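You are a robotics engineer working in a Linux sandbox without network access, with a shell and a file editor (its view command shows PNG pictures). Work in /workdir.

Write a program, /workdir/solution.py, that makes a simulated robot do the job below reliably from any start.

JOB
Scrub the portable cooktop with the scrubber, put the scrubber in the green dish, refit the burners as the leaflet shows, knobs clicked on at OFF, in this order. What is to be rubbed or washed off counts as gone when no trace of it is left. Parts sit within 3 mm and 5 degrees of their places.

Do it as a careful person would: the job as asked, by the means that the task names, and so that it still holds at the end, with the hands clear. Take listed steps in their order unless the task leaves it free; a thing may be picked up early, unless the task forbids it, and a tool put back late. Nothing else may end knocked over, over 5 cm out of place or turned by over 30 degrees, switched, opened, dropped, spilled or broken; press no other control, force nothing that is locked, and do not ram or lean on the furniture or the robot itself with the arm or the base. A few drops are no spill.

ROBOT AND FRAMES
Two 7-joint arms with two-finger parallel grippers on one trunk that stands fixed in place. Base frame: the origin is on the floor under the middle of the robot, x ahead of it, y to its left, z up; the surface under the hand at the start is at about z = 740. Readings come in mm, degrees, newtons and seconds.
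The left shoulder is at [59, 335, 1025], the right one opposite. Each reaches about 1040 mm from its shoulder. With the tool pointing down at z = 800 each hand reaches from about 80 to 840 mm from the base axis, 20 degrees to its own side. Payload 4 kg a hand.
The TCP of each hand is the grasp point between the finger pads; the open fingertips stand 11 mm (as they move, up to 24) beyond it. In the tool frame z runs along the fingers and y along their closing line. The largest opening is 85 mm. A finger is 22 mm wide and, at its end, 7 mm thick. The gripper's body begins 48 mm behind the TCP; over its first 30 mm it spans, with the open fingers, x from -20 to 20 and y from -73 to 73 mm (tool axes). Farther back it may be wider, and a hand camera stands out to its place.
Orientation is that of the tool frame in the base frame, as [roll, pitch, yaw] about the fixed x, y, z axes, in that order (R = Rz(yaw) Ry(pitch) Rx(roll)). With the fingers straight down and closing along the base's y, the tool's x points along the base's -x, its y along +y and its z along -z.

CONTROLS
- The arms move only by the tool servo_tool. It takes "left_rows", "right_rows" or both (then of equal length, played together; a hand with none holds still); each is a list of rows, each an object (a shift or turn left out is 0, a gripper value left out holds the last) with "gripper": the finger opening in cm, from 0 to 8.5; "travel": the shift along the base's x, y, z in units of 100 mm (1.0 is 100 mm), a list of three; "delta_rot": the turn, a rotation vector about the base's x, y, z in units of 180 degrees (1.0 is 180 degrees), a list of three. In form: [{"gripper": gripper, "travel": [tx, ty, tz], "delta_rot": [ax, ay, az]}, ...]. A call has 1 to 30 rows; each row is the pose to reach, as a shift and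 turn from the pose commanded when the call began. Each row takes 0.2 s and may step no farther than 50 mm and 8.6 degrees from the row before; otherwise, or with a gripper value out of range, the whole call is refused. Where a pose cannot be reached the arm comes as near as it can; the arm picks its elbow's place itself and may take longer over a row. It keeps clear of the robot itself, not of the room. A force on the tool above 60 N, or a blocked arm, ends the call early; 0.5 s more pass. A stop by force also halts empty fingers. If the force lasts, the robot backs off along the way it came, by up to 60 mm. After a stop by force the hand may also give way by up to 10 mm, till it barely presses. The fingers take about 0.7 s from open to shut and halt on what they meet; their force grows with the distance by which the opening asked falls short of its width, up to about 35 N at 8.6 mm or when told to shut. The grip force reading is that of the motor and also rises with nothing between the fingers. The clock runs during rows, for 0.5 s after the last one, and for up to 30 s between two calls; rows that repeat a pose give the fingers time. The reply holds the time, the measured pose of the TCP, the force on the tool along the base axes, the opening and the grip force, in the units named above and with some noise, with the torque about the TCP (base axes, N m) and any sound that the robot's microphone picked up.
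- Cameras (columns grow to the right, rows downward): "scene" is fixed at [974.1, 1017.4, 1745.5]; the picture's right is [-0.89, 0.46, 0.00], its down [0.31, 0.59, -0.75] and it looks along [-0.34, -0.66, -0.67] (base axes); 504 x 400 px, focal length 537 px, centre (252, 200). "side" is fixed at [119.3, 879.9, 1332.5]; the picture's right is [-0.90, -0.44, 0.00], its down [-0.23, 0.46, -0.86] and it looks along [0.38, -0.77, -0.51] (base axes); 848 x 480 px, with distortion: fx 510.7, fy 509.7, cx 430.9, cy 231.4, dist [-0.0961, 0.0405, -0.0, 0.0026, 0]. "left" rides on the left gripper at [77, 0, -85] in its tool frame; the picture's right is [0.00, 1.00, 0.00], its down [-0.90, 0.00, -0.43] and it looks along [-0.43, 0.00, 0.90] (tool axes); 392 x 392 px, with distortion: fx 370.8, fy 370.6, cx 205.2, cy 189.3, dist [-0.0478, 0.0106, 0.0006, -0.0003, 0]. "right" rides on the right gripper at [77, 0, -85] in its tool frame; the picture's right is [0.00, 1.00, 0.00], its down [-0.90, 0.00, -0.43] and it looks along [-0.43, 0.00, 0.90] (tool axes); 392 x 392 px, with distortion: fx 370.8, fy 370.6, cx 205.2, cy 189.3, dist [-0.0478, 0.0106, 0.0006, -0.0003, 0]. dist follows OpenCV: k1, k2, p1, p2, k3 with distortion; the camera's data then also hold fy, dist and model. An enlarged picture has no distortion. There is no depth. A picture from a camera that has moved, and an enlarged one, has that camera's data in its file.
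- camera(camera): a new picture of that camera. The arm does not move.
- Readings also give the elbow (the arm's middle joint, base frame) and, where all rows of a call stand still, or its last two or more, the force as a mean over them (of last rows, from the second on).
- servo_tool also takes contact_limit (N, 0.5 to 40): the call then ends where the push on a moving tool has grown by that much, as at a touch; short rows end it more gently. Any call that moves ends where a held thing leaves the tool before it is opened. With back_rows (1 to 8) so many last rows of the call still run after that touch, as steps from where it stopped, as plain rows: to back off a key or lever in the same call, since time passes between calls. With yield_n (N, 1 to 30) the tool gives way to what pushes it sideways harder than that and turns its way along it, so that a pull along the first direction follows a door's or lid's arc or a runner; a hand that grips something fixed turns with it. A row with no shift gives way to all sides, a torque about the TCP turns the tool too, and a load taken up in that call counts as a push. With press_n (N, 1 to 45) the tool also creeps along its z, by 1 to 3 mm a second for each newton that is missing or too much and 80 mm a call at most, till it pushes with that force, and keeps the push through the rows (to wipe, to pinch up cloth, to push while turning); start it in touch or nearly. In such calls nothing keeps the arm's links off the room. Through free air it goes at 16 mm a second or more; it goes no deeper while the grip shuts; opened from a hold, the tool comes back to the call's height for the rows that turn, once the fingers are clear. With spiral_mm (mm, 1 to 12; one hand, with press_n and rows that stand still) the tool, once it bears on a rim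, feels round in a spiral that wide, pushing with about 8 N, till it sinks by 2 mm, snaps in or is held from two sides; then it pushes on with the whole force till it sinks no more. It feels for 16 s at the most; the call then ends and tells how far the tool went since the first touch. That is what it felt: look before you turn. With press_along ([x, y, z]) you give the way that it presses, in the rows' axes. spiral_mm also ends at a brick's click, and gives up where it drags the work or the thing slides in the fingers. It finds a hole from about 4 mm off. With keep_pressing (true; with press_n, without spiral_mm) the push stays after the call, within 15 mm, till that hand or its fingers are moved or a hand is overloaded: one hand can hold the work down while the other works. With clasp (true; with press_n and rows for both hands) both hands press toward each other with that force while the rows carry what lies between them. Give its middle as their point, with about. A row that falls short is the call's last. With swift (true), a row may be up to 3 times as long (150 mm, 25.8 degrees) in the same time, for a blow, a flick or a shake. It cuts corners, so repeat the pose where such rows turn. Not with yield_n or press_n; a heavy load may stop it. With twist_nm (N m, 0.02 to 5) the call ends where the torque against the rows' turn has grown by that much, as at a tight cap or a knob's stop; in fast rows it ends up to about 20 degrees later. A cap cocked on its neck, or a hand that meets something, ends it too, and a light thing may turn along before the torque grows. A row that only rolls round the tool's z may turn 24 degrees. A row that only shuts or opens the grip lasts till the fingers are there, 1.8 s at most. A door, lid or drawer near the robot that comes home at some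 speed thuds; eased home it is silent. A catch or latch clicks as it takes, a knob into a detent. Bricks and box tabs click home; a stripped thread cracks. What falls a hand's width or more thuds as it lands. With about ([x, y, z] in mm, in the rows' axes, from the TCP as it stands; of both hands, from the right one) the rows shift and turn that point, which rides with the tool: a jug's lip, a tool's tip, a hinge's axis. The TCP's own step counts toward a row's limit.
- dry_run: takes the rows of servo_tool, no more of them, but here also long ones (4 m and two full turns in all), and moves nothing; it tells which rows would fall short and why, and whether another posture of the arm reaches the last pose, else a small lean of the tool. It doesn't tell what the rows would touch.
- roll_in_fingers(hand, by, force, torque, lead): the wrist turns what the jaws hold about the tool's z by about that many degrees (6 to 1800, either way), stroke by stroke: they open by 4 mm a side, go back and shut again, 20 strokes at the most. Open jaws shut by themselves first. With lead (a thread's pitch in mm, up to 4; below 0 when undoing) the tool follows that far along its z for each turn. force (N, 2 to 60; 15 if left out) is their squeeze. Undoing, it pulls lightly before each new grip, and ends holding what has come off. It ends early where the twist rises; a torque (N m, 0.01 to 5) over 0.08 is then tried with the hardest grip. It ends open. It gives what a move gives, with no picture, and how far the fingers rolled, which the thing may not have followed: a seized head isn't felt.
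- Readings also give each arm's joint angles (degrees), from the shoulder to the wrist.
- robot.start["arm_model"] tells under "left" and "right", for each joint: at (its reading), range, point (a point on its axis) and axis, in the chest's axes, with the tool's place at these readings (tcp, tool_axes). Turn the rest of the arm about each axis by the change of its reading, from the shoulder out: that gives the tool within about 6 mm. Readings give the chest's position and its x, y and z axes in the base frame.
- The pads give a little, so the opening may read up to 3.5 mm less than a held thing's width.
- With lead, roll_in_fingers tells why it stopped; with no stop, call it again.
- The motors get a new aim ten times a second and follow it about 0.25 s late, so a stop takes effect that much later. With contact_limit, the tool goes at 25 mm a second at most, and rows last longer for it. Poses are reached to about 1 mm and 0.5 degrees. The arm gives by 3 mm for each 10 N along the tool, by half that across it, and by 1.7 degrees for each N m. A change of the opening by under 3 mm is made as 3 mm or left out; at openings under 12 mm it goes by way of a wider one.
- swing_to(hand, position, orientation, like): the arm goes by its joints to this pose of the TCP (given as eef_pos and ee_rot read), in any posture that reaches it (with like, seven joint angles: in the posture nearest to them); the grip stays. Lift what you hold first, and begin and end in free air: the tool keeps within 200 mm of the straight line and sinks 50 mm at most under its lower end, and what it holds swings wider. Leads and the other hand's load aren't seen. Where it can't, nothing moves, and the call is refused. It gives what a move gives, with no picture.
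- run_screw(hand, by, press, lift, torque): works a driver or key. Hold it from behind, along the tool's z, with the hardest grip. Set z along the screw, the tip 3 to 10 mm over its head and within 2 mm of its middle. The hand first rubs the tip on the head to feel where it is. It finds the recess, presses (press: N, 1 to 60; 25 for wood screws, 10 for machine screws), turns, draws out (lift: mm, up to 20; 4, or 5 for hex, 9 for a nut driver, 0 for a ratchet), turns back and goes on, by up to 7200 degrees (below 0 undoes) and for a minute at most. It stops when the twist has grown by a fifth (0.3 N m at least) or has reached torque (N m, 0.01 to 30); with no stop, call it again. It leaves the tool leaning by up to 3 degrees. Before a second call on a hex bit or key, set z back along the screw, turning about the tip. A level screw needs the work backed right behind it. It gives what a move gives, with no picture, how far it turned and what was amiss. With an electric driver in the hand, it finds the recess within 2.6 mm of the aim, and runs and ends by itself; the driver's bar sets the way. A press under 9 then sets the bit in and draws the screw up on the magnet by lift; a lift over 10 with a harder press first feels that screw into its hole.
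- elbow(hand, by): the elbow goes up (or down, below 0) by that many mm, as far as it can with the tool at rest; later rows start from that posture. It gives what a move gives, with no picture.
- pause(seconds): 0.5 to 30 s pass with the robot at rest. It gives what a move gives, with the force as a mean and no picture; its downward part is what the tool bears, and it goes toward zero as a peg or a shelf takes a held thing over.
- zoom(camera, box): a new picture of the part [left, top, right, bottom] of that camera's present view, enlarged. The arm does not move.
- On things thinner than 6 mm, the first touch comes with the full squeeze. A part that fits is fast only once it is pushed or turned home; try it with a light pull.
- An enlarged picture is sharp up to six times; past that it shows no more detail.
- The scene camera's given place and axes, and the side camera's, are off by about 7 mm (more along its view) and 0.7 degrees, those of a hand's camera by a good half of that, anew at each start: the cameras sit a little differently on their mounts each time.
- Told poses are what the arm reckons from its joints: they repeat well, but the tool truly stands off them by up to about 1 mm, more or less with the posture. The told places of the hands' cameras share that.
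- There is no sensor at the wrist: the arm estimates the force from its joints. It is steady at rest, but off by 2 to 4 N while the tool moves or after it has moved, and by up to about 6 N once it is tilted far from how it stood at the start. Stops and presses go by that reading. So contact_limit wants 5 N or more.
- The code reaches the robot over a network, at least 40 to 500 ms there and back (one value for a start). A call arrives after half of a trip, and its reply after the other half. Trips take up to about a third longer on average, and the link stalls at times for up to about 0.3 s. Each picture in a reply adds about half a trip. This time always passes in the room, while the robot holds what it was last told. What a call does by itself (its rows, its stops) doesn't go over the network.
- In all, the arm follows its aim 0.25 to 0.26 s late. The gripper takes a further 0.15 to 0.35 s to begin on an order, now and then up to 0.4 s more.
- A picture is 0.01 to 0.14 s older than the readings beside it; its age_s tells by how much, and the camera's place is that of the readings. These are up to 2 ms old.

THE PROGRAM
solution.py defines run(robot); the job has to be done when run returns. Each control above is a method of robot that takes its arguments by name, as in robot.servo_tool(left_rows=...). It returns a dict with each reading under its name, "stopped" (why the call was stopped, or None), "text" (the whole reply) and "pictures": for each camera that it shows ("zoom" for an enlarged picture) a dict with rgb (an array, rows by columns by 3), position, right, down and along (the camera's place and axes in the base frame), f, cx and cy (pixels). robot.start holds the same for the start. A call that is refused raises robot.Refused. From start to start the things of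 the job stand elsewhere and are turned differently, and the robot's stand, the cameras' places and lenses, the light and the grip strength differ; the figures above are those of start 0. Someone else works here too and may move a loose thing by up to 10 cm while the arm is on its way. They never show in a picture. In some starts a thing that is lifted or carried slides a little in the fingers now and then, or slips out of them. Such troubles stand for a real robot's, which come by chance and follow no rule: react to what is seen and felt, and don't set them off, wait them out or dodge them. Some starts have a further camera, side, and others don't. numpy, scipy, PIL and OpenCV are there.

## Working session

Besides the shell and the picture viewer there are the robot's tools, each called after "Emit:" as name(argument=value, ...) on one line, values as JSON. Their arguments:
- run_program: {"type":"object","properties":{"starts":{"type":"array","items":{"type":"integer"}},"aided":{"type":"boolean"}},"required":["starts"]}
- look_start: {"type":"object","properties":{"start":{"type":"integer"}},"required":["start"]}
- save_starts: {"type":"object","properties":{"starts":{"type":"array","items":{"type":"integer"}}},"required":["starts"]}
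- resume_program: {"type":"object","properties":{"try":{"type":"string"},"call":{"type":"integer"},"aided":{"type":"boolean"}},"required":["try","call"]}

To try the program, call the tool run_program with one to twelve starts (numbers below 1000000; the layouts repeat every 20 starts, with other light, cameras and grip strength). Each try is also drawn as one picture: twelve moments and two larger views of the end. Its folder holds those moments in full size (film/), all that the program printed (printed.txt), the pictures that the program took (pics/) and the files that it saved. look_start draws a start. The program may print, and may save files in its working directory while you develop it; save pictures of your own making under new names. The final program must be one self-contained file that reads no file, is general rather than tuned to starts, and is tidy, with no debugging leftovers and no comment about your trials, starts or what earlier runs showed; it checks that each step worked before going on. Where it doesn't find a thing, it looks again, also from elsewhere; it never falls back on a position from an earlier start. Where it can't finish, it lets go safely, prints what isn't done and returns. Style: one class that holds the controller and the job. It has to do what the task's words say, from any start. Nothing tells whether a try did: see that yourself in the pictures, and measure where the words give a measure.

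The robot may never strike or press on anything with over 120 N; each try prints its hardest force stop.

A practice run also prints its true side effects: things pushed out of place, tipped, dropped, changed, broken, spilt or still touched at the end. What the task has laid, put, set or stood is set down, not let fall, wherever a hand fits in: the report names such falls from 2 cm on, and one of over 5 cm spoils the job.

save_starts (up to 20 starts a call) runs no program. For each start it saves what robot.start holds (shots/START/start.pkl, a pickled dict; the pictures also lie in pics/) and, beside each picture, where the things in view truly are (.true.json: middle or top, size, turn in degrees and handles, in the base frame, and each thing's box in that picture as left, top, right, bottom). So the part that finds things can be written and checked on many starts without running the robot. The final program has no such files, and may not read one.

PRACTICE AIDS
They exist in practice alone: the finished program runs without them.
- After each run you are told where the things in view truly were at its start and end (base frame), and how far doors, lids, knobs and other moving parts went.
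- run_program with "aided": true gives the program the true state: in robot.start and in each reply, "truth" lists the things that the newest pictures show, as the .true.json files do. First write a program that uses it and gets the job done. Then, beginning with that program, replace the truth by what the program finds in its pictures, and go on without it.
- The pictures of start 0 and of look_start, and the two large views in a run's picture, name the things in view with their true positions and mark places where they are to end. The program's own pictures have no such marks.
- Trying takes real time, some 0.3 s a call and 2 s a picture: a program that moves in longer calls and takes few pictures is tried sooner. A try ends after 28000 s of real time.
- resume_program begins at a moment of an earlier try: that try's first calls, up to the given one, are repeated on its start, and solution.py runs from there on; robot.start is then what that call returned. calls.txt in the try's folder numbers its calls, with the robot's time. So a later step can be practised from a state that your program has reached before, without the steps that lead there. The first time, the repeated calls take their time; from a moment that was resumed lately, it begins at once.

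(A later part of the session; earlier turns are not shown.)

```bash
        self.travel(hand, raised(pose, 125) @ inv(grip), min(sort.width + 22, OPEN))
        if not self.move(hand, raised(pose, 40) @ inv(grip)):
            raise RuntimeError(f'the way down to the {name} is blocked')
        view = self.look(hand, placed(self.bulk(name), pose))
        found = self.measure(view, name, [pose], (6, 6, 6, 0, 0, 8 * (sort.period > 15)))
        if found.match < .45 or abs(wrap(heading(found.pose) - heading(pose))) > 20:
            raise RuntimeError(f'the {name} is no longer where it was')
        if not self.move(hand, found.pose @ inv(grip), step=5, contact_limit=8):
            if self.tool(hand)[2, 3] > (found.pose @ inv(grip))[2, 3] + 2.5:
                raise RuntimeError(f'the fingers met something beside the {name}')
        self.jaws(hand, 0)
        if abs(self.width(hand) - sort.width) > 3.5:
            raise RuntimeError(f'the fingers did not close on the {name} as they should')
        self.loose.remove(thing)
        self.held = Record(name=name, hand=hand, grip=grip, origin=self.aim[hand])
        self.move(hand, raised(self.aim[hand], 20), step=7)
        self.check_hold()

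    def check_hold(self):
        if self.held and abs(self.width(self.held.hand) - KINDS[self.held.name].width) > 4:
            name, self.held = self.held.name, None
            raise RuntimeError(f'the {name} slipped out of the fingers')

    def measure_grip(self, view):
        """See how the held part sits in the fingers now."""
        shape, guess = KINDS[self.held.name].shape, view.tool @ self.held.grip
        found = self.fit(view, shape, [guess], (2.5, 1.5, 2.5, 0, .5, 0))
        slid = self.fit(view, shape, [guess], (12, .7, 12, 0, 24, 0))
        if slid.match > found.match + .03:
            found = slid
        if found.match < .4:
            raise RuntimeError(f'the {self.held.name} is not seen in the fingers')
        self.held.grip = inv(view.tool) @ found.pose

    def measure_site(self, view, shape, pose):
        """See where the place for the held part truly is."""
        others = placed(KINDS[self.held.name].shape, view.tool @ self.held.grip)
        others += [part for thing in self.fitted for part in placed(KINDS[thing.name].shape, thing.pose)]
        return self.fit(view, shape, [pose], (4, 4, 1, 0, 0, 0), others)

    def line_up(self, shape, site, seats):
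        """Hold the part over its site and look at both. Gives the best of the seats (in the site's axes) as seen."""
        hand, name = self.held.hand, self.held.name
        obstacles = [part for part in self.obstacles() if apart(part[2], site) > 5]
        seat = min(seats, key=lambda seat: self.cost(hand, site @ seat @ inv(self.held.grip),
                                                    KINDS[name].width + 14, obstacles))
        self.travel(hand, raised(site @ seat, 38) @ inv(self.held.grip))
        view = self.look(hand, placed(shape, site) + placed(KINDS[name].shape, self.tool(hand) @ self.held.grip))
        self.check_hold()
        self.measure_grip(view)
        found = self.measure_site(view, shape, site)
        return found.pose @ seat if found.match > .45 else None

    def lower(self, seat):
        """Lower the held part till it touches. Gives how far above the seat that is."""
        hand, goal = self.held.hand, seat @ inv(self.held.grip)
        self.move(hand, raised(goal, 15), step=15)
        self.check_hold()
        self.move(hand, raised(goal, -4), step=3, contact_limit=6)
        self.check_hold()
        return self.tool(hand)[2, 3] - goal[2, 3]

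    def press(self, seat, **options):
        """Press the held knob down. True if it was heard to click on."""
        hand = self.held.hand
        self.play(hand, [self.aim[hand]] * 10, press_n=25, **options)
        return 'snap' in self.reading['text']

    def release(self):
        hand, width = self.held.hand, KINDS[self.held.name].width
        self.held = None
        self.jaws(hand, width + 14)
        self.rise(hand, 70)
        return hand

    def recover(self):
        """After a mishap: get the hands up and clear, keeping hold of what is held."""
        for hand in self.busy:
            if not self.held:
                self.jaws(hand, min(self.width(hand) + 16, OPEN))
            self.rise(hand, np.clip(TRAVEL + 60 - self.tool(hand)[2, 3], 0, 150))

    # ------------------------------------------------------------ the job

    def prepare(self):
        for hand in sorted(self.busy, reverse=True):
            self.park(hand)
        self.find_cooktop('left')
        self.find_leaflet('left')
        for hand, side in SIDE.items():
            self.calibrate(hand)
            x, y = transform(self.cooktop, (-35, 0, 0))[:2]
            self.survey([(x + 60, y + 360 * side)])

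    def stains(self, hand):
        """Points on the glass, in the cooktop's axes, that look soiled from two places (reflections shift)."""
        u, v = np.mgrid[-169:85, -187:188]
        points = np.c_[u.ravel(), v.ravel(), 0 * u.ravel()].astype(float)
        soiled = distance(COOKTOP[1:] + IGNITERS, points) > 8
        seen = np.zeros(len(points), bool)
        for aside in (45, -45):
            x, y, _ = transform(self.cooktop, (-105, aside, 0))
            view = self.look_down(hand, x, y, GLASS + 300)
            found = self.fit(view, COOKTOP, [self.cooktop], (4, 4, 2, 0, 0, 1))
            if found.match < .5:
                self.find_cooktop(hand)
                raise RuntimeError('the cooktop is not where it was')
            self.cooktop = raised(found.pose, GLASS - found.pose[2, 3])
            free = view.free
            if self.held:
                free = free * (1 - self.cover(view, placed(SCRUBBER, view.tool @ self.held.grip), 10))
            pixels = self.project(view, transform(found.pose, points)).reshape(*u.shape, 2)
            free = self.sample(free, pixels).ravel() > .99
            warm = self.sample(self.tones(view).warm, pixels)
            soiled &= ~free | (cv2.dilate(warm, np.ones((3, 3))).ravel() > .2)
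            seen |= free
        return points[soiled & seen]

    @staticmethod
    def lanes(stains):
        """A way to and fro over the stains that keeps the pad on the glass and off the burners and stems."""
        low, high = stains.min(0) - 5, stains.max(0) + 5
        ends = np.clip([low[0], high[0]], -152, 66)
        corners = []
        for index, u in enumerate(np.linspace(*ends, int(np.ptp(ends) / 15) + 2)):
            room = min(100 - np.sqrt(max(0, 92 ** 2 - u ** 2)) if abs(u) < 92 else 100, 100)
            corners += [(u, v, 0) for v in np.clip([low[1] - 8, high[1] + 8], -room, room)[::(-1) ** index]]
        return corners

    def rub(self, stains):
        """Rub the held scrubber over the stains, there and back."""
        hand, corners = self.held.hand, self.lanes(stains)
        seat = min(turned(self.cooktop @ frame(corners[0]), 180),
                   key=lambda seat: self.cost(hand, seat @ inv(self.held.grip), 22, self.leaflet))
        self.travel(hand, raised(seat, 38) @ inv(self.held.grip))
        self.measure_grip(self.look(hand, placed(SCRUBBER, self.tool(hand) @ self.held.grip)))
        if abs(self.lower(seat)) > 3:
            raise RuntimeError('the scrubber did not come down on the glass')
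        self.play(hand, [self.aim[hand]] * 3, press_n=15)
        stops = [frame(transform(self.cooktop, corner) - seat[:3, 3]) @ self.aim[hand]
                 for corner in corners + corners[-2::-1]]
        through = self.play(hand, [pose for a, b in zip(stops, stops[1:]) for pose in self.line(hand, a, b, 24)],
                            press_n=15)
        self.rise(hand, 40)
        self.check_hold()
        if not through:
            raise RuntimeError('the scrubbing was stopped')

    def scrub(self):
        self.take('scrubber', turned(self.cooktop @ frame((-120, 0, 0)), 180))
        for _ in range(5):
            stains = self.stains(self.held.hand)
            if len(stains) < 3:
                return
            self.rub(stains)
        raise RuntimeError('marks are still seen on the glass')

    def stow_scrubber(self):
        dish = self.find('dish', self.cooktop)
        seats = turned(frame((0, 0, DISH_FLOOR)), 15)
        self.take('scrubber', [dish.pose @ seat for seat in seats])
        self.scan(self.look_down(self.held.hand, *dish.pose[:2, 3], TABLE + 350))
        dish = self.find('dish', dish.pose)
        seat = self.line_up(KINDS['dish'].shape, dish.pose, seats)
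        if seat is None:
            raise RuntimeError('the dish is no longer where it was')
        if abs(self.lower(seat)) > 4:
            raise RuntimeError('the scrubber did not come down on the floor of the dish')
        hand = self.release()
        self.confirm(hand, 'scrubber', seat, 10)

    def confirm(self, hand, name, seat, slack):
        """Check by a picture that the part that was let go sits on its seat."""
        sort = KINDS[name]
        view = self.look(hand, placed(self.bulk(name), seat))
        found = self.measure(view, name, [seat], (5, 5, 5, 0, 0, 8 * (sort.period > 15)))
        error = difference(found.pose, seat)
        if found.match < .4 or norm(error[:2]) > slack or abs(error[2]) > slack + 1 or abs(error[5]) > 2 * slack:
            self.loose.append(Record(name=name, pose=found.pose, score=1.))
            raise RuntimeError(f'the {name} does not sit as it should')
        return found.pose

    def refit(self, name, site, seat):
        shape, place = SITES[site]
        seats = turned(seat, KINDS[name].period)
        self.take(name, [self.cooktop @ place @ seat for seat in seats])
        hand = self.held.hand
        seat = self.line_up(shape, self.cooktop @ place, seats)
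        if seat is None:
            self.find_cooktop(hand)
            raise RuntimeError(f'the {site} is not where it was')
        height = self.lower(seat)
        if name == 'knob':
            if not (self.press(seat) or self.press(seat, spiral_mm=2.5)):
                raise RuntimeError('the knob did not click on')
        elif abs(height) > 2.5:
            raise RuntimeError(f'the {name} did not drop into its seat')
        self.release()
        self.fitted.append(Record(name=name, pose=self.confirm(hand, name, seat, 2)))

    def attempt(self, title, step, *arguments):
        for _ in range(6):
            try:
                step(*arguments)
                return True
            except (RuntimeError, self.robot.Refused) as trouble:
                print(f'{title}: {trouble}')
                self.recover()
        return False

    def finish(self):
        """Put back whatever is still held, and take the hands away."""
        if self.held:
            hand, origin = self.held.hand, self.held.origin
            self.play(hand, self.route(hand, raised(origin, 30), 0))
            self.move(hand, raised(origin, -10), step=4, contact_limit=6)
            self.release()
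        for hand in list(self.busy):
            self.park(hand)

    def run(self):
        steps = [('look over the bench', self.prepare), ('scrub the cooktop', self.scrub),
                 ('put the scrubber in the dish', self.stow_scrubber)]
        steps += [(f'fit the {name} on the {site}', self.refit, name, site, seat) for name, site, seat in ASSEMBLY]
        while steps and self.attempt(*steps[0]):
            steps.pop(0)
        self.finish()
        print('Not done: ' + '; '.join(step[0] for step in steps) if steps else 'The job is done.')


def run(robot):
    CooktopJob(robot).run()
E
cat > dev.py <<'E'


# ---- development wrapper (not part of the final program)
import pickle as _pk, sys as _sys, time as _time
_LOG = []
def _six(P): return [round(float(v), 1) for v in np.r_[P[:3, 3], Rotation.from_matrix(P[:3, :3]).as_euler('xyz', degrees=True)]]
def _log(*a): _LOG.append(' '.join(str(x) for x in a))
class _Rec:
    def __init__(s, robot): s.r = robot; s.start = robot.start; s.Refused = robot.Refused; s.calls = []
    def __getattr__(s, name):
        def call(**kw):
            try: r = getattr(s.r, name)(**kw)
            except s.Refused as e:
                s.calls.append((name, kw, str(e))); _log(f'#{len(s.calls)}', name, 'REFUSED', e); raise
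            c = dict(r); c['pictures'] = {k: {a: b for a, b in p.items() if a != 'rgb'} for k, p in r.get('pictures', {}).items()}
            s.calls.append((name, kw, c))
            who = '<'.join(_sys._getframe(i).f_code.co_name for i in range(2, 5))
            if name in ('servo_tool', 'swing_to'):
                h = kw.get('hand') or ('left' if 'left_rows' in kw else 'right')
                extra = [l[:150] for l in r['text'].split('\n') if not l.startswith(('t:', 'left_', 'right_', 'chest', 'left joints', 'right joints'))]
                _log(f'#{len(s.calls)}', r['t'], who, h[0], len(kw.get(h + '_rows', [])), r[h + '_eef_pos'], r[h + '_ee_rot'], 'F', r[h + '_contact_force'], 'w', r[h + '_width'], 'q', [int(q) for q in r[h + '_joint angles']], extra or '')
            elif name == 'zoom': _log(f'#{len(s.calls)} zoom', who, kw['box'])
            return r
        return call
def _wrap(name, show):
    f = getattr(CooktopJob, name)
    def g(self, *a, **k):
        r = f(self, *a, **k); show(self, a, r); return r
    setattr(CooktopJob, name, g)
def _fit(s, a, r):
    who = [_sys._getframe(i).f_code.co_name for i in range(2, 5)]
    if 'scan' not in who: _log('    fit', who[0], who[1], _six(r.pose), 'd', _six(inv(a[2][0]) @ r.pose), 'match', round(float(r.match), 2))
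_wrap('fit', _fit)
_wrap('scan', lambda s, a, r: _log('    loose', [(t.name, *np.round(t.pose[:3, 3]).astype(int).tolist(), int(heading(t.pose)), round(float(t.score), 2)) for t in s.loose]))
_wrap('calibrate', lambda s, a, r: _log('    CAL', a[0], _six(inv(MOUNT) @ s.mount[a[0]]), _six(s.cooktop), np.round(s.white[a[0]])))
_wrap('lower', lambda s, a, r: _log('    LOWER', s.held.name, round(float(r), 1), np.round(difference(s.tool(s.held.hand) @ s.held.grip, a[0]), 1).tolist()))
_wrap('stains', lambda s, a, r: _log('    STAINS', len(r), (r.min(0), r.max(0)) if len(r) else ''))
_print = print
def print(*a): _log('PRINT', *a); _print(*a)
def run(robot):
    rec = _Rec(robot)
    try: CooktopJob(rec).run()
    finally:
        st = dict(robot.start); st['pictures'] = {k: {a: b for a, b in p.items() if a != 'rgb'} for k, p in st['pictures'].items()}
        _pk.dump((st, rec.calls), open('rec.pkl', 'wb')); open('log.txt', 'w').write('\n'.join(_LOG) + '\n')
E
cat > build.sh <<'E'
#!/bin/bash
cd /workdir; cat main.py dev.py > solution.py; python -c "import ast;ast.parse(open('solution.py').read())"
E
chmod +x build.sh; ./build.sh
cat > t8.py <<'E'
import pickle,time,glob
from main import *
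import off
class FakeRobot: start=pickle.load(open('shots/0/start.pkl','rb'))
J=CooktopJob(FakeRobot)
def load(run,n,mount=None):
    p=pickle.load(open(f'runs/{run}/x_{n}.pkl','rb')); T=np.eye(4); T[:3,3],T[:3,:3]=p['tool']
    if p.get('dist') is not None:
        K=np.array([[p['f'],0,p['cx']],[0,p['fy'],p['cy']],[0,0,1]]); p['rgb']=cv2.undistort(p['rgb'],K,np.array(p['dist']))
    v=J.develop(Record(hand=p['hand'],tool=T,pose=T@(off.mount0(p['hand']) if mount is None else mount)),p,p['width']); v.truth=p['truth']; return v
if __name__=='__main__':
    J.cooktop=off.cook(load('005_start0','c0').truth)
    for h,n in (('left','c0'),('right','c20')):
        v=load('005_start0',n); J.white[h]=np.median(J.sample(v.image,J.project(v,transform(J.cooktop@frame((0,100*SIDE[h],0)),edges([disc(48,6,6.1)],3.)[0]))),0)
    for run,n in [('005_start0',f'c{i}') for i in range(0,24)]+[('007_start0',a+'_c') for a in ('lh','sh','sc','lc','sul','sur','kn0','kn1')]+[('006_start0','sb_pre_c')]:
        v=load(run,n); J.loose=[]; t=time.time(); J.scan(v)
        print(n,[(q.name,round(float(q.score),2),int(min([apart(q.pose,P) for P in off.truth(v.truth,q.name)]+[999]))) for q in J.loose],round(time.time()-t,1))
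E
python t8.py
```

```text
c0 [('large cap', 0.57, 3)] 1.7
c1 [('small head', 0.41, 653)] 1.6
c2 [('large head', 0.53, 5)] 3.9
c3 [] 2.2
c4 [] 1.8
c5 [] 3.7
c6 [] 3.7
c7 [] 2.1
c8 [('small cap', 0.77, 2), ('small head', 0.59, 2), ('support', 0.49, 2), ('dish', 0.47, 2)] 3.1
c9 [] 3.0
c10 [('small head', 0.54, 0)] 3.3
c11 [] 1.9
c12 [('large cap', 0.72, 1), ('large head', 0.67, 0), ('knob', 0.51, 2), ('knob', 0.49, 1)] 2.7
c13 [('large head', 0.62, 3), ('large cap', 0.6, 1), ('knob', 0.49, 1)] 4.0
c14 [('large cap', 0.76, 1), ('knob', 0.72, 0), ('knob', 0.68, 1), ('large head', 0.68, 1), ('support', 0.39, 3)] 3.6
c15 [('large cap', 0.7, 3), ('knob', 0.54, 2), ('large head', 0.54, 1), ('knob', 0.47, 1)] 4.1
c16 [('small head', 0.71, 0), ('small cap', 0.61, 1), ('dish', 0.5, 1)] 3.0
c17 [('small cap', 0.6, 3), ('small head', 0.57, 2), ('scrubber', 0.49, 1), ('dish', 0.47, 1)] 3.1
c18 [('small head', 0.74, 2), ('small cap', 0.73, 2), ('dish', 0.64, 1), ('support', 0.38, 3)] 2.1
c19 [('knob', 0.55, 287), ('dish', 0.5, 3), ('knob', 0.48, 355), ('small head', 0.45, 6)] 3.5
c20 [] 2.3
c21 [('small head', 0.74, 2)] 2.3
c22 [] 2.1
c23 [('small head', 0.6, 2), ('dish', 0.48, 1)] 1.9
lh_c [('large cap', 0.72, 1), ('large head', 0.7, 0)] 4.4
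sh_c [('small cap', 0.74, 1), ('small head', 0.71, 1)] 4.3
sc_c [('small cap', 0.77, 1)] 1.5
lc_c [('large cap', 0.8, 0), ('support', 0.36, 2)] 1.5
sul_c [('support', 0.48, 0)] 3.9
sur_c [('support', 0.45, 1)] 3.1
kn0_c [('knob', 0.73, 0)] 1.7
kn1_c [('knob', 0.67, 0)] 2.7
sb_pre_c [('scrubber', 0.61, 0)] 5.8
```

```bash
cd /workdir && ls && wc -l main.py dev.py && cat build.sh && cat dev.py
```

```text
base.py
build.sh
dev.py
e1.py
e2.py
e3.py
e4.py
e5.py
geo.py
m1.py
m2.py
m3.py
main.py
meas.py
mont.py
o1.py
off.py
pics
pr.sh
runs
shots
shp.py
solution.py
start0
t1.py
t2.py
t3.py
t4.py
t5.py
t6.py
t7.py
t8.py
tab.py
v
vis.py
  916 main.py
   45 dev.py
  961 total
#!/bin/bash
cd /workdir; cat main.py dev.py > solution.py; python -c "import ast;ast.parse(open('solution.py').read())"


# ---- development wrapper (not part of the final program)
import pickle as _pk, sys as _sys, time as _time
_LOG = []
def _six(P): return [round(float(v), 1) for v in np.r_[P[:3, 3], Rotation.from_matrix(P[:3, :3]).as_euler('xyz', degrees=True)]]
def _log(*a): _LOG.append(' '.join(str(x) for x in a))
class _Rec:
    def __init__(s, robot): s.r = robot; s.start = robot.start; s.Refused = robot.Refused; s.calls = []
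    def __getattr__(s, name):
        def call(**kw):
            try: r = getattr(s.r, name)(**kw)
            except s.Refused as e:
                s.calls.append((name, kw, str(e))); _log(f'#{len(s.calls)}', name, 'REFUSED', e); raise
            c = dict(r); c['pictures'] = {k: {a: b for a, b in p.items() if a != 'rgb'} for k, p in r.get('pictures', {}).items()}
            s.calls.append((name, kw, c))
            who = '<'.join(_sys._getframe(i).f_code.co_name for i in range(2, 5))
            if name in ('servo_tool', 'swing_to'):
                h = kw.get('hand') or ('left' if 'left_rows' in kw else 'right')
                extra = [l[:150] for l in r['text'].split('\n') if not l.startswith(('t:', 'left_', 'right_', 'chest', 'left joints', 'right joints'))]
                _log(f'#{len(s.calls)}', r['t'], who, h[0], len(kw.get(h + '_rows', [])), r[h + '_eef_pos'], r[h + '_ee_rot'], 'F', r[h + '_contact_force'], 'w', r[h + '_width'], 'q', [int(q) for q in r[h + '_joint angles']], extra or '')
            elif name == 'zoom': _log(f'#{len(s.calls)} zoom', who, kw['box'])
            return r
        return call
def _wrap(name, show):
    f = getattr(CooktopJob, name)
    def g(self, *a, **k):
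        r = f(self, *a, **k); show(self, a, r); return r
    setattr(CooktopJob, name, g)
def _fit(s, a, r):
    who = [_sys._getframe(i).f_code.co_name for i in range(2, 5)]
    if 'scan' not in who: _log('    fit', who[0], who[1], _six(r.pose), 'd', _six(inv(a[2][0]) @ r.pose), 'match', round(float(r.match), 2))
_wrap('fit', _fit)
_wrap('scan', lambda s, a, r: _log('    loose', [(t.name, *np.round(t.pose[:3, 3]).astype(int).tolist(), int(heading(t.pose)), round(float(t.score), 2)) for t in s.loose]))
_wrap('calibrate', lambda s, a, r: _log('    CAL', a[0], _six(inv(MOUNT) @ s.mount[a[0]]), _six(s.cooktop), np.round(s.white[a[0]])))
_wrap('lower', lambda s, a, r: _log('    LOWER', s.held.name, round(float(r), 1), np.round(difference(s.tool(s.held.hand) @ s.held.grip, a[0]), 1).tolist()))
_wrap('stains', lambda s, a, r: _log('    STAINS', len(r), (r.min(0), r.max(0)) if len(r) else ''))
_print = print
def print(*a): _log('PRINT', *a); _print(*a)
def run(robot):
    rec = _Rec(robot)
    try: CooktopJob(rec).run()
    finally:
        st = dict(robot.start); st['pictures'] = {k: {a: b for a, b in p.items() if a != 'rgb'} for k, p in st['pictures'].items()}
        _pk.dump((st, rec.calls), open('rec.pkl', 'wb')); open('log.txt', 'w').write('\n'.join(_LOG) + '\n')
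```

```bash
cd /workdir && sed -n 1,420p main.py
```

```text
"""Scrub a portable cooktop, put the scrubber in its dish and refit the burners.

Things are spotted by colour and roundness in the hand cameras' pictures, and then measured by
fitting the edges of a simple solid model. Lengths are in mm, angles in degrees, and poses are
4 x 4 matrices in the base frame. A part's origin is the middle of its foot. The cooktop's origin
is on the glass midway between the burners, with x pointing away from the knobs.
"""
from itertools import permutations, product
from types import SimpleNamespace as Record

import cv2
import numpy as np
from numpy.linalg import inv, norm
from scipy.optimize import least_squares
from scipy.spatial.transform import Rotation


# ---------------------------------------------------------------- poses and solids

def frame(position=(0, 0, 0), yaw=0., pitch=0., roll=0.):
    pose = np.eye(4)
    pose[:3, :3] = Rotation.from_euler('xyz', [roll, pitch, yaw], degrees=True).as_matrix()
    pose[:3, 3] = position
    return pose


def nudges(changes):
    """One pose for each row of (shift, rotation vector)."""
    changes = np.atleast_2d(changes)
    poses = np.tile(np.eye(4), (len(changes), 1, 1))
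    poses[:, :3, :3] = Rotation.from_rotvec(changes[:, 3:], degrees=True).as_matrix()
    poses[:, :3, 3] = changes[:, :3]
    return poses


def difference(pose, origin):
    """Shift and rotation vector from origin to pose, along the base's axes."""
    turn = Rotation.from_matrix(pose[:3, :3] @ origin[:3, :3].T)
    return np.r_[pose[:3, 3] - origin[:3, 3], turn.as_rotvec(degrees=True)]


def transform(pose, points):
    return np.asarray(points, float) @ pose[:3, :3].T + pose[:3, 3]


def raised(pose, height):
    return frame((0, 0, height)) @ pose


def heading(pose):
    return np.degrees(np.arctan2(-pose[0, 1], pose[1, 1]))


def apart(pose, other):
    return norm(pose[:2, 3] - other[:2, 3])


def wrap(angle, period=360.):
    return (angle + period / 2) % period - period / 2


def turned(pose, period):
    return [pose @ frame(yaw=angle) for angle in range(0, 360, period)]


def solid(outline, half=None, at=(0, 0), turn=0.):
    """A convex anticlockwise (x, z) outline, drawn out to y = +-half, or else spun about z."""
    return np.array(outline, float), half, frame((*at, 0), turn)


def block(x0, x1, z0, z1, half=None, at=(0, 0), turn=0.):
    return solid([(x0, z0), (x1, z0), (x1, z1), (x0, z1)], half, at, turn)


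def disc(radius, z0, z1, at=(0, 0)):
    return block(-radius, radius, z0, z1, None, at)


def placed(solids, pose):
    return [(outline, half, pose @ own) for outline, half, own in solids]


def distance(solids, points):
    """Roughly how far each point is from the nearest solid; below 0 inside."""
    least = np.full(len(points), 1e3)
    for outline, half, pose in solids:
        x, y, z = ((points - pose[:3, 3]) @ pose[:3, :3]).T
        sides = np.roll(outline, -1, 0) - outline
        normals = sides[:, ::-1] * (1, -1) / norm(sides, axis=1)[:, None]
        gap = (normals @ [x if half else np.hypot(x, y), z] - (normals * outline).sum(1)[:, None]).max(0)
        if half:
            beside = abs(y) - half
            gap = np.where((gap > 0) & (beside > 0), np.hypot(gap, beside), np.maximum(gap, beside))
        least = np.minimum(least, gap)
    return least


def edges(solids, spacing):
    """Points along the solids' edges, and the edges' directions there."""
    pieces = []
    for outline, half, pose in solids:
        if half:
            front, back = (np.insert(outline, 1, y, axis=1) for y in (-half, half))
            lines = [*zip(front, back), *zip(front, np.roll(front, 1, 0)), *zip(back, np.roll(back, 1, 0))]
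            chains = [np.linspace(a, b, 1 + int(norm(b - a) / spacing + .5)) for a, b in lines]
        else:
            chains = []
            for radius, z in outline[outline[:, 0] > 0]:
                angles = np.linspace(0, 2 * np.pi, max(21, int(6.3 * radius / spacing)))
                chains.append(np.c_[radius * np.cos(angles), radius * np.sin(angles), z + 0 * angles])
        pieces += [transform(pose, np.stack([chain[:-1], chain[1:]], 1)) for chain in chains]
    ends = np.concatenate(pieces)
    along = ends[:, 1] - ends[:, 0]
    return np.stack([ends[:, 0] + along / 2, along / norm(along, axis=1)[:, None]])


# ---------------------------------------------------------------- the robot and the things

SIDE = {'left': 1, 'right': -1}
SHOULDER = {hand: np.array([59., 335 * side, 1025]) for hand, side in SIDE.items()}
UPPER_ARM, FOREARM, WRIST = 421., 314., 309.5
DOWN = frame(pitch=180)
CAMERA_TILT = 25.5
MOUNT = frame((77, 0, -85), pitch=-CAMERA_TILT) @ frame(yaw=90)
PICTURE, OPEN = 392, 85.
TABLE, GLASS = 742., 803.
TRAVEL = GLASS + 70
CELL, CORNER, EXTENT = 2., np.array([100., -750.]), np.array([850., 1650.])


def fingertip(width):
    """How far the fingertips stand beyond the TCP."""
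    return np.sqrt(56.7 ** 2 - (width / 2 - 5.5) ** 2) - 32


def fingers(width):
    y, z = width / 2, fingertip(width)
    return [part for turn in (90, -90) for part in (
        block(y, y + 7, z - 38, z, 11, turn=turn),
        solid([(y + 7, z - 45), (y + 22, z - 45), (y + 13, z - 16), (y + 7, z - 16)], 13, turn=turn),
        solid([(y + 4, z - 62), (y + 38, z - 62), (y + 18, z - 38), (y + 4, z - 38)], 16, turn=turn))]


def gripper(width):
    body = [block(-22, 22, -100, -48, 63 + width / 8), block(40, 100, -125, -72, 25), disc(48, -180, -100),
            disc(55, -WRIST, -240)]
    return fingers(width) + body


def head(r):
    return [solid([(r - 7, 8), (r, 8), (r, 22), (r - 6, 22), (r - 7, 21)]), disc(r - 7, 8, 15)]


def burner(r, bore):
    return [solid([(-62.5, 0), (62.5, 0), (62.5, 3.5), (60.7, 6), (-60.7, 6), (-62.5, 3.5)]), disc(2.9, 6, 6.3),
            solid([(bore, 6), (r, 6), (r - .2, 15.9), (bore + 1.5, 15.9), (bore, 14.5)])]


def kind(shape, colour, radius, height, waist, width, tip, period=15, offset=0., hole=0.):
    """A kind of thing. It shows its radius (and hole) at the height waist and looks the same every period
    degrees. The jaws close to width, with their tips at the height tip and offset from its middle."""
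    grip = inv(frame((-offset, 0, tip + fingertip(width))) @ DOWN)
    return Record(shape=shape, colour=colour, radius=radius, height=height, waist=waist, width=width,
                  grip=grip, period=period, hole=hole)


SUPPORT = [block(63.8, 72.2, 0, 7.4)] + [part for turn in range(0, 360, 90) for part in (
    block(27.5, 71, 43.5, 53.5, 3, turn=turn), block(66, 72, 7.4, 43.5, 3, turn=turn))]
KNOB = [solid([(-19, 0), (19, 0), (19, 13), (17.5, 14.5), (-17.5, 14.5), (-19, 13)]),
        solid([(-17.5, 14.5), (17.5, 14.5), (17.5, 25.5), (16, 27.5), (-16, 27.5), (-17.5, 25.5)], 5.8),
        block(3, 15.7, 27.5, 27.7, 1.3)]
SCRUBBER = [disc(25, 0, 8.5), disc(25, 8.5, 12),
            solid([(-20, 12), (20, 12), (20, 42), (17, 45), (-17, 45), (-20, 42)], 10.8)]
KINDS = {
    'large head': kind(head(26), 'gold', 26, 22, 17, 52, 9.5),
    'small head': kind(head(20), 'gold', 20, 22, 17, 40, 9.5),
    'large cap': kind([disc(28, 6, 13.5)], 'black', 28, 16, 11, 56, 6),
    'small cap': kind([disc(22, 6, 13.5)], 'black', 22, 16, 11, 44, 6),
    'support': kind(SUPPORT, 'black', 72, 54, 4, 6, 36, period=90, offset=44, hole=64),
    'knob': kind(KNOB, 'white', 19, 28, 11, 12, 16.5, period=360),
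    'scrubber': kind(SCRUBBER, 'blue', 25, 45, 14, 22, 16, period=180),
    'dish': kind([block(39, 42, 0, 15.6)], 'green', 42, 16, 12, 84, 5),
}
STEM = [disc(13, 0, 2.5), disc(3, 2.5, 12.3), disc(2.2, .2, .3, at=(25, 0))]
SITES = {
    'large burner': (burner(26, 16.1), frame((0, 100, 0))),
    'small burner': (burner(20, 12.1), frame((0, -100, 0))),
    'large stem': (STEM, frame((-130.5, 145, 0))),
    'small stem': (STEM, frame((-130.5, -145, 0))),
}
COOKTOP = [block(-171, 86, -4, 0, 189)] + [part for shape, pose in SITES.values() for part in placed(shape, pose)]
COOKTOP_BODY = [block(-173, 88, -63, 0, 191)]
IGNITERS = [disc(2.5, 6, 23.5, at=(35, 93)), disc(2.5, 6, 23.5, at=(29, -106))]
LEAFLET = [solid([(-96, 0), (96, 0), (55, 265)], 210)]
DISH_FLOOR = 5.

# The leaflet's order: each part, its site and its seat there. Prongs lie on the diagonals; knobs point at OFF.
ASSEMBLY = [
    ('small head', 'small burner', frame((0, 0, 8))), ('large head', 'large burner', frame((0, 0, 8))),
    ('large cap', 'large burner', frame((0, 0, 24))), ('small cap', 'small burner', frame((0, 0, 24))),
    ('support', 'small burner', frame(yaw=45)), ('support', 'large burner', frame(yaw=45)),
    ('knob', 'large stem', frame((0, 0, 3))), ('knob', 'small stem', frame((0, 0, 3))),
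]


class CooktopJob:
    """The controller and the job. A step that goes wrong raises RuntimeError and is tried again."""

    def __init__(self, robot):
        self.robot = robot
        self.reading = robot.start
        self.aim = {hand: self.tool(hand) for hand in SIDE}
        self.mount = {hand: MOUNT for hand in SIDE}
        self.white = {hand: np.ones(3) for hand in SIDE}
        self.busy = set(SIDE)
        self.cooktop = None
        self.leaflet = []
        self.loose = []
        self.fitted = []
        self.held = None

    # ------------------------------------------------------------ moving

    def tool(self, hand):
        roll, pitch, yaw = self.reading[f'{hand}_ee_rot']
        return frame(self.reading[f'{hand}_eef_pos'], yaw, pitch, roll)

    def width(self, hand):
        return self.reading[f'{hand}_width']

    def play(self, hand, poses, width=None, **guards):
        """Run the tool through the poses. False if it was stopped or fell short."""
        for first in range(0, len(poses), 20):
            rows = []
            for pose in poses[first:first + 20]:
                change = difference(pose, poses[first - 1] if first else self.aim[hand])
                rows.append({'travel': (change[:3] / 100).tolist(), 'delta_rot': (change[3:] / 180).tolist()})
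                if width is not None:
                    rows[-1]['gripper'] = float(width) / 10
            self.reading = self.robot.servo_tool(**{f'{hand}_rows': rows}, **guards)
            through = not self.reading['stopped'] and 'out of reach' not in self.reading['text']
            if not through:
                break
        # Rows count from the commanded pose, which a stop or a press shifts: follow the readings
        # at once where they are far from it, and slowly where they only scatter about it.
        error = difference(self.tool(hand), pose)
        error *= np.where(abs(error) > (1.5, 1.5, 1.5, .8, .8, .8), 1, .2)
        self.aim[hand] = nudges(np.r_[0, 0, 0, error[3:]])[0] @ pose
        self.aim[hand][:3, 3] = pose[:3, 3] + error[:3]
        return through

    @staticmethod
    def roll(hand, pose):
        """About where the wrist's last joint stands at this pose."""
        x, y, _ = transform(pose, (0, 0, -WRIST)) - SHOULDER[hand]
        return wrap(180 + np.degrees(np.arctan2(y, x)) - heading(pose))

    def line(self, hand, start, goal, step):
        """Poses along the straight way, turning the way round that the wrist allows."""
        turn = wrap(heading(goal) - heading(start))
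        turn += 360 * round((self.roll(hand, start) - self.roll(hand, goal) - turn) / 360)
        if abs(turn) > 340:
            turn = wrap(turn)
        tilt = difference(frame(yaw=-turn) @ goal, start)[3:]
        count = int(max(norm(goal[:3, 3] - start[:3, 3]) / step, np.hypot(turn, norm(tilt)) / 8)) + 1
        poses = []
        for share in np.arange(1, count + 1) / count:
            poses.append(frame(yaw=turn * share) @ nudges(np.r_[0, 0, 0, tilt * share])[0] @ start)
            poses[-1][:3, 3] = start[:3, 3] + share * (goal[:3, 3] - start[:3, 3])
        return poses

    def move(self, hand, goal, step=40., **options):
        return self.play(hand, self.line(hand, self.aim[hand], goal, step), **options)

    def rise(self, hand, height):
        self.move(hand, raised(self.aim[hand], height), step=20)

    def jaws(self, hand, width):
        self.play(hand, [self.aim[hand]], width)

    def route(self, hand, goal, width):
        """The way up, across and down to the goal, bent towards the robot where the leaflet is near."""
        start = self.aim[hand]
        shape = gripper(max(width, self.width(hand)))
        if self.held:
            shape += placed(self.bulk(self.held.name), self.held.grip)
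        points = edges(shape, 25)[0]
        level = TRAVEL + max(pose[2, 3] - transform(pose, points)[:, 2].min() for pose in (start, goal))
        first, last = (raised(pose, max(0, level - pose[2, 3])) for pose in (start, goal))
        ways = []
        for back, lift in ((0, 0), (60, 0), (0, 60), (120, 0), (60, 60), (0, 120), (120, 120)):
            corners = [start, first, *(frame((-back, 0, lift)) @ pose for pose in (first, last)), last, goal]
            poses = [pose for a, b in zip(corners, corners[1:]) if not np.allclose(a, b)
                     for pose in self.line(hand, a, b, 40)] or [goal]
            gaps = [distance(self.leaflet, transform(pose, points)).min() for pose in poses]
            cost = sum(max(0, 20 - gap) ** 2 + self.strain(hand, pose) for gap, pose in zip(gaps, poses))
            ways.append((cost + 30 * len(poses), poses))
        return min(ways, key=lambda way: way[0])[1]

    def travel(self, hand, goal, width=None):
        """Go to a pose in free air, with the other arm out of the way."""
        for other in self.busy - {hand}:
            self.park(other)
        self.busy.add(hand)
        through = self.play(hand, self.route(hand, goal, width or 0), width)
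        self.check_hold()
        if not through:
            raise RuntimeError(f'the {hand} arm did not get to where it was sent')

    def park(self, hand):
        """Take the arm aside, into its plain elbow-up posture."""
        pose = frame((500, 420 * SIDE[hand] + 40, 1080), 90 * SIDE[hand]) @ DOWN
        if self.cooktop is not None:
            self.play(hand, self.route(hand, pose, 0))
        try:
            self.reading = self.robot.swing_to(hand=hand, position=pose[:3, 3].tolist(), like=[0, 20, 0, 80, 0, 80, 90],
                                               orientation=[180, 0, -90 * SIDE[hand]])
            self.aim[hand] = self.tool(hand) if self.reading['stopped'] else pose
        except self.robot.Refused:
            self.move(hand, pose)
        self.busy.discard(hand)

    def strain(self, hand, pose):
        """A cost that grows as the pose nears the limits of the arm's reach and joints."""
        x, y, z = transform(pose, (0, 0, -WRIST)) - SHOULDER[hand]
        span = norm([x, y, z])
        s = np.clip(span, 150, 734)
        slope = np.arctan2(z, np.hypot(x, y))
        upper = slope + np.arccos((UPPER_ARM ** 2 + s ** 2 - FOREARM ** 2) / (2 * UPPER_ARM * s))
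        fore = slope - np.arccos((FOREARM ** 2 + s ** 2 - UPPER_ARM ** 2) / (2 * FOREARM * s))
        forearm = np.r_[np.cos(fore) * np.array([x, y]) / np.hypot(x, y), np.sin(fore)]
        bend = np.degrees(np.arccos(forearm @ pose[:3, 2]))
        excess = (span - 700, 280 - span, 2 * (bend - 100), abs(self.roll(hand, pose)) - 135,
                  (np.degrees(upper) - 78) / 3)
        return sum(max(0, e) ** 2 for e in excess) + (self.roll(hand, pose) / 45) ** 2

    @staticmethod
    def bulk(name):
        return [disc(KINDS[name].radius, 0, KINDS[name].height)]

    def obstacles(self, but=None):
        things = [part for thing in self.loose + self.fitted if thing is not but
                  for part in placed(self.bulk(thing.name), thing.pose)]
        bench_ends = [block(0, 1200, 0, 2000, 50, at=(0, self.cooktop[1, 3] + y)) for y in (-720, 800)]
        return things + placed(COOKTOP_BODY + IGNITERS, self.cooktop) + self.leaflet + bench_ends

    def cost(self, hand, pose, width, obstacles):
        """How awkward it is to work at this pose: strain there and above it, and want of room."""
        points = transform(pose, edges(gripper(width), 7)[0])
        crowding = sum(max(0, 15 - distance([obstacle], points).min()) ** 2 for obstacle in obstacles)
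        return self.strain(hand, pose) + self.strain(hand, raised(pose, 100)) + 5 * crowding

    # ------------------------------------------------------------ pictures

    @staticmethod
    def project(view, points):
        local = (points - view.pose[:3, 3]) @ view.pose[:3, :3]
        return view.focal * local[..., :2] / np.maximum(local[..., 2:], 1) + view.centre

    @staticmethod
    def sample(image, pixels):
        rows = np.ascontiguousarray(pixels, np.float32).reshape(-1, pixels.shape[-2], 2)
        return cv2.remap(image, rows, None, cv2.INTER_LINEAR).reshape(pixels.shape[:-1] + image.shape[2:])

    def cover(self, view, solids, grow):
        """The pixels that the solids cover."""
        mask = np.zeros(view.image.shape[:2], np.uint8)
        for part in solids:
            pixels = np.clip(self.project(view, edges([part], 2.)[0]), -4e3, 4e3)
            cv2.fillConvexPoly(mask, cv2.convexHull(pixels.astype(np.int32)), 1)
        return cv2.dilate(mask, np.ones((2 * grow + 1, 2 * grow + 1), np.uint8))

    def look(self, hand, solids=None):
        """A picture of the hand's camera, taken at rest and enlarged to the solids if any are given."""
        self.reading = self.robot.pause(seconds=.5)
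        view = Record(hand=hand, tool=self.tool(hand), pose=self.tool(hand) @ self.mount[hand])
        box = np.array([0, 0, PICTURE, PICTURE])
        if solids:
            lens = self.robot.start['pictures'].get(hand) or dict(f=371, cx=205, cy=189)
            view.focal, view.centre = lens['f'], np.array([lens['cx'], lens['cy']])
            pixels = self.project(view, edges(solids, 10.)[0])
            half = np.clip(np.ptp(pixels, axis=0).max() / 2 + 25, 33, PICTURE / 2)
            middle = np.clip((pixels.min(0) + pixels.max(0)) / 2, half, PICTURE - half)
            box = np.r_[middle - half, middle + half]
        picture = self.robot.zoom(camera=hand, box=[int(side) for side in box])['pictures']['zoom']
        return self.develop(view, picture, self.width(hand))

    def develop(self, view, picture, width):
        """Add to the view its picture, the pixels free of the fingers and a map of edge directions."""
        view.focal, view.centre = picture['f'], np.array([picture['cx'], picture['cy']]) - .5
        view.image = cv2.GaussianBlur(np.asarray(picture['rgb'], np.float32), (0, 0), 1.)
        view.free = 1. - self.cover(view, placed(fingers(width), view.tool), int(view.focal / 90)).astype(np.float32)
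        view.free[:3] = view.free[-3:] = view.free[:, :3] = view.free[:, -3:] = 0
        gy, gx = np.gradient(view.image, axis=(0, 1))
        energy = (gx * gx + gy * gy).mean(2) + 2.5 ** 2
        view.grain = np.dstack([(gx * gx - gy * gy).mean(2), 2 * (gx * gy).mean(2)]) * (view.free / energy)[..., None]
        return view

    def look_down(self, hand, x, y, height=1280.):
        """A picture from above a spot, taken with the wrist where it is easiest for the arm."""
        options = [(frame((x, y, height - drop), yaw) @ frame(pitch=CAMERA_TILT - slant) @ DOWN
                    @ frame(-MOUNT[:3, 3]), drop + 5 * slant)
                   for yaw in range(0, 360, 30) for drop in (0, 50, 100) for slant in (0, 12)]
        obstacles = [] if self.cooktop is None else self.obstacles()
        width = None if self.held else OPEN
        pose, _ = min(options, key=lambda option: self.cost(hand, option[0], OPEN, obstacles) + option[1])
        self.travel(hand, pose, width)
        return self.look(hand)

    def tones(self, view):
        """Lightness, warmth and greenness of each pixel, free of the camera's colour cast."""
        white = self.white[view.hand]
        r, g, b = np.log(view.image * white.mean() / white + 4).astype(np.float32).transpose(2, 0, 1)
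        return Record(light=b - np.percentile(b[view.free > 0], 70), warm=r - b, green=g - (r + b) / 2, red=r - g)

    # ------------------------------------------------------------ fitting edges

    def visible(self, view, solids, pose, others, spacing):
        """Those edge points of the solids that neither they, the fingers nor the others hide."""
        outline = edges(solids, spacing)
```

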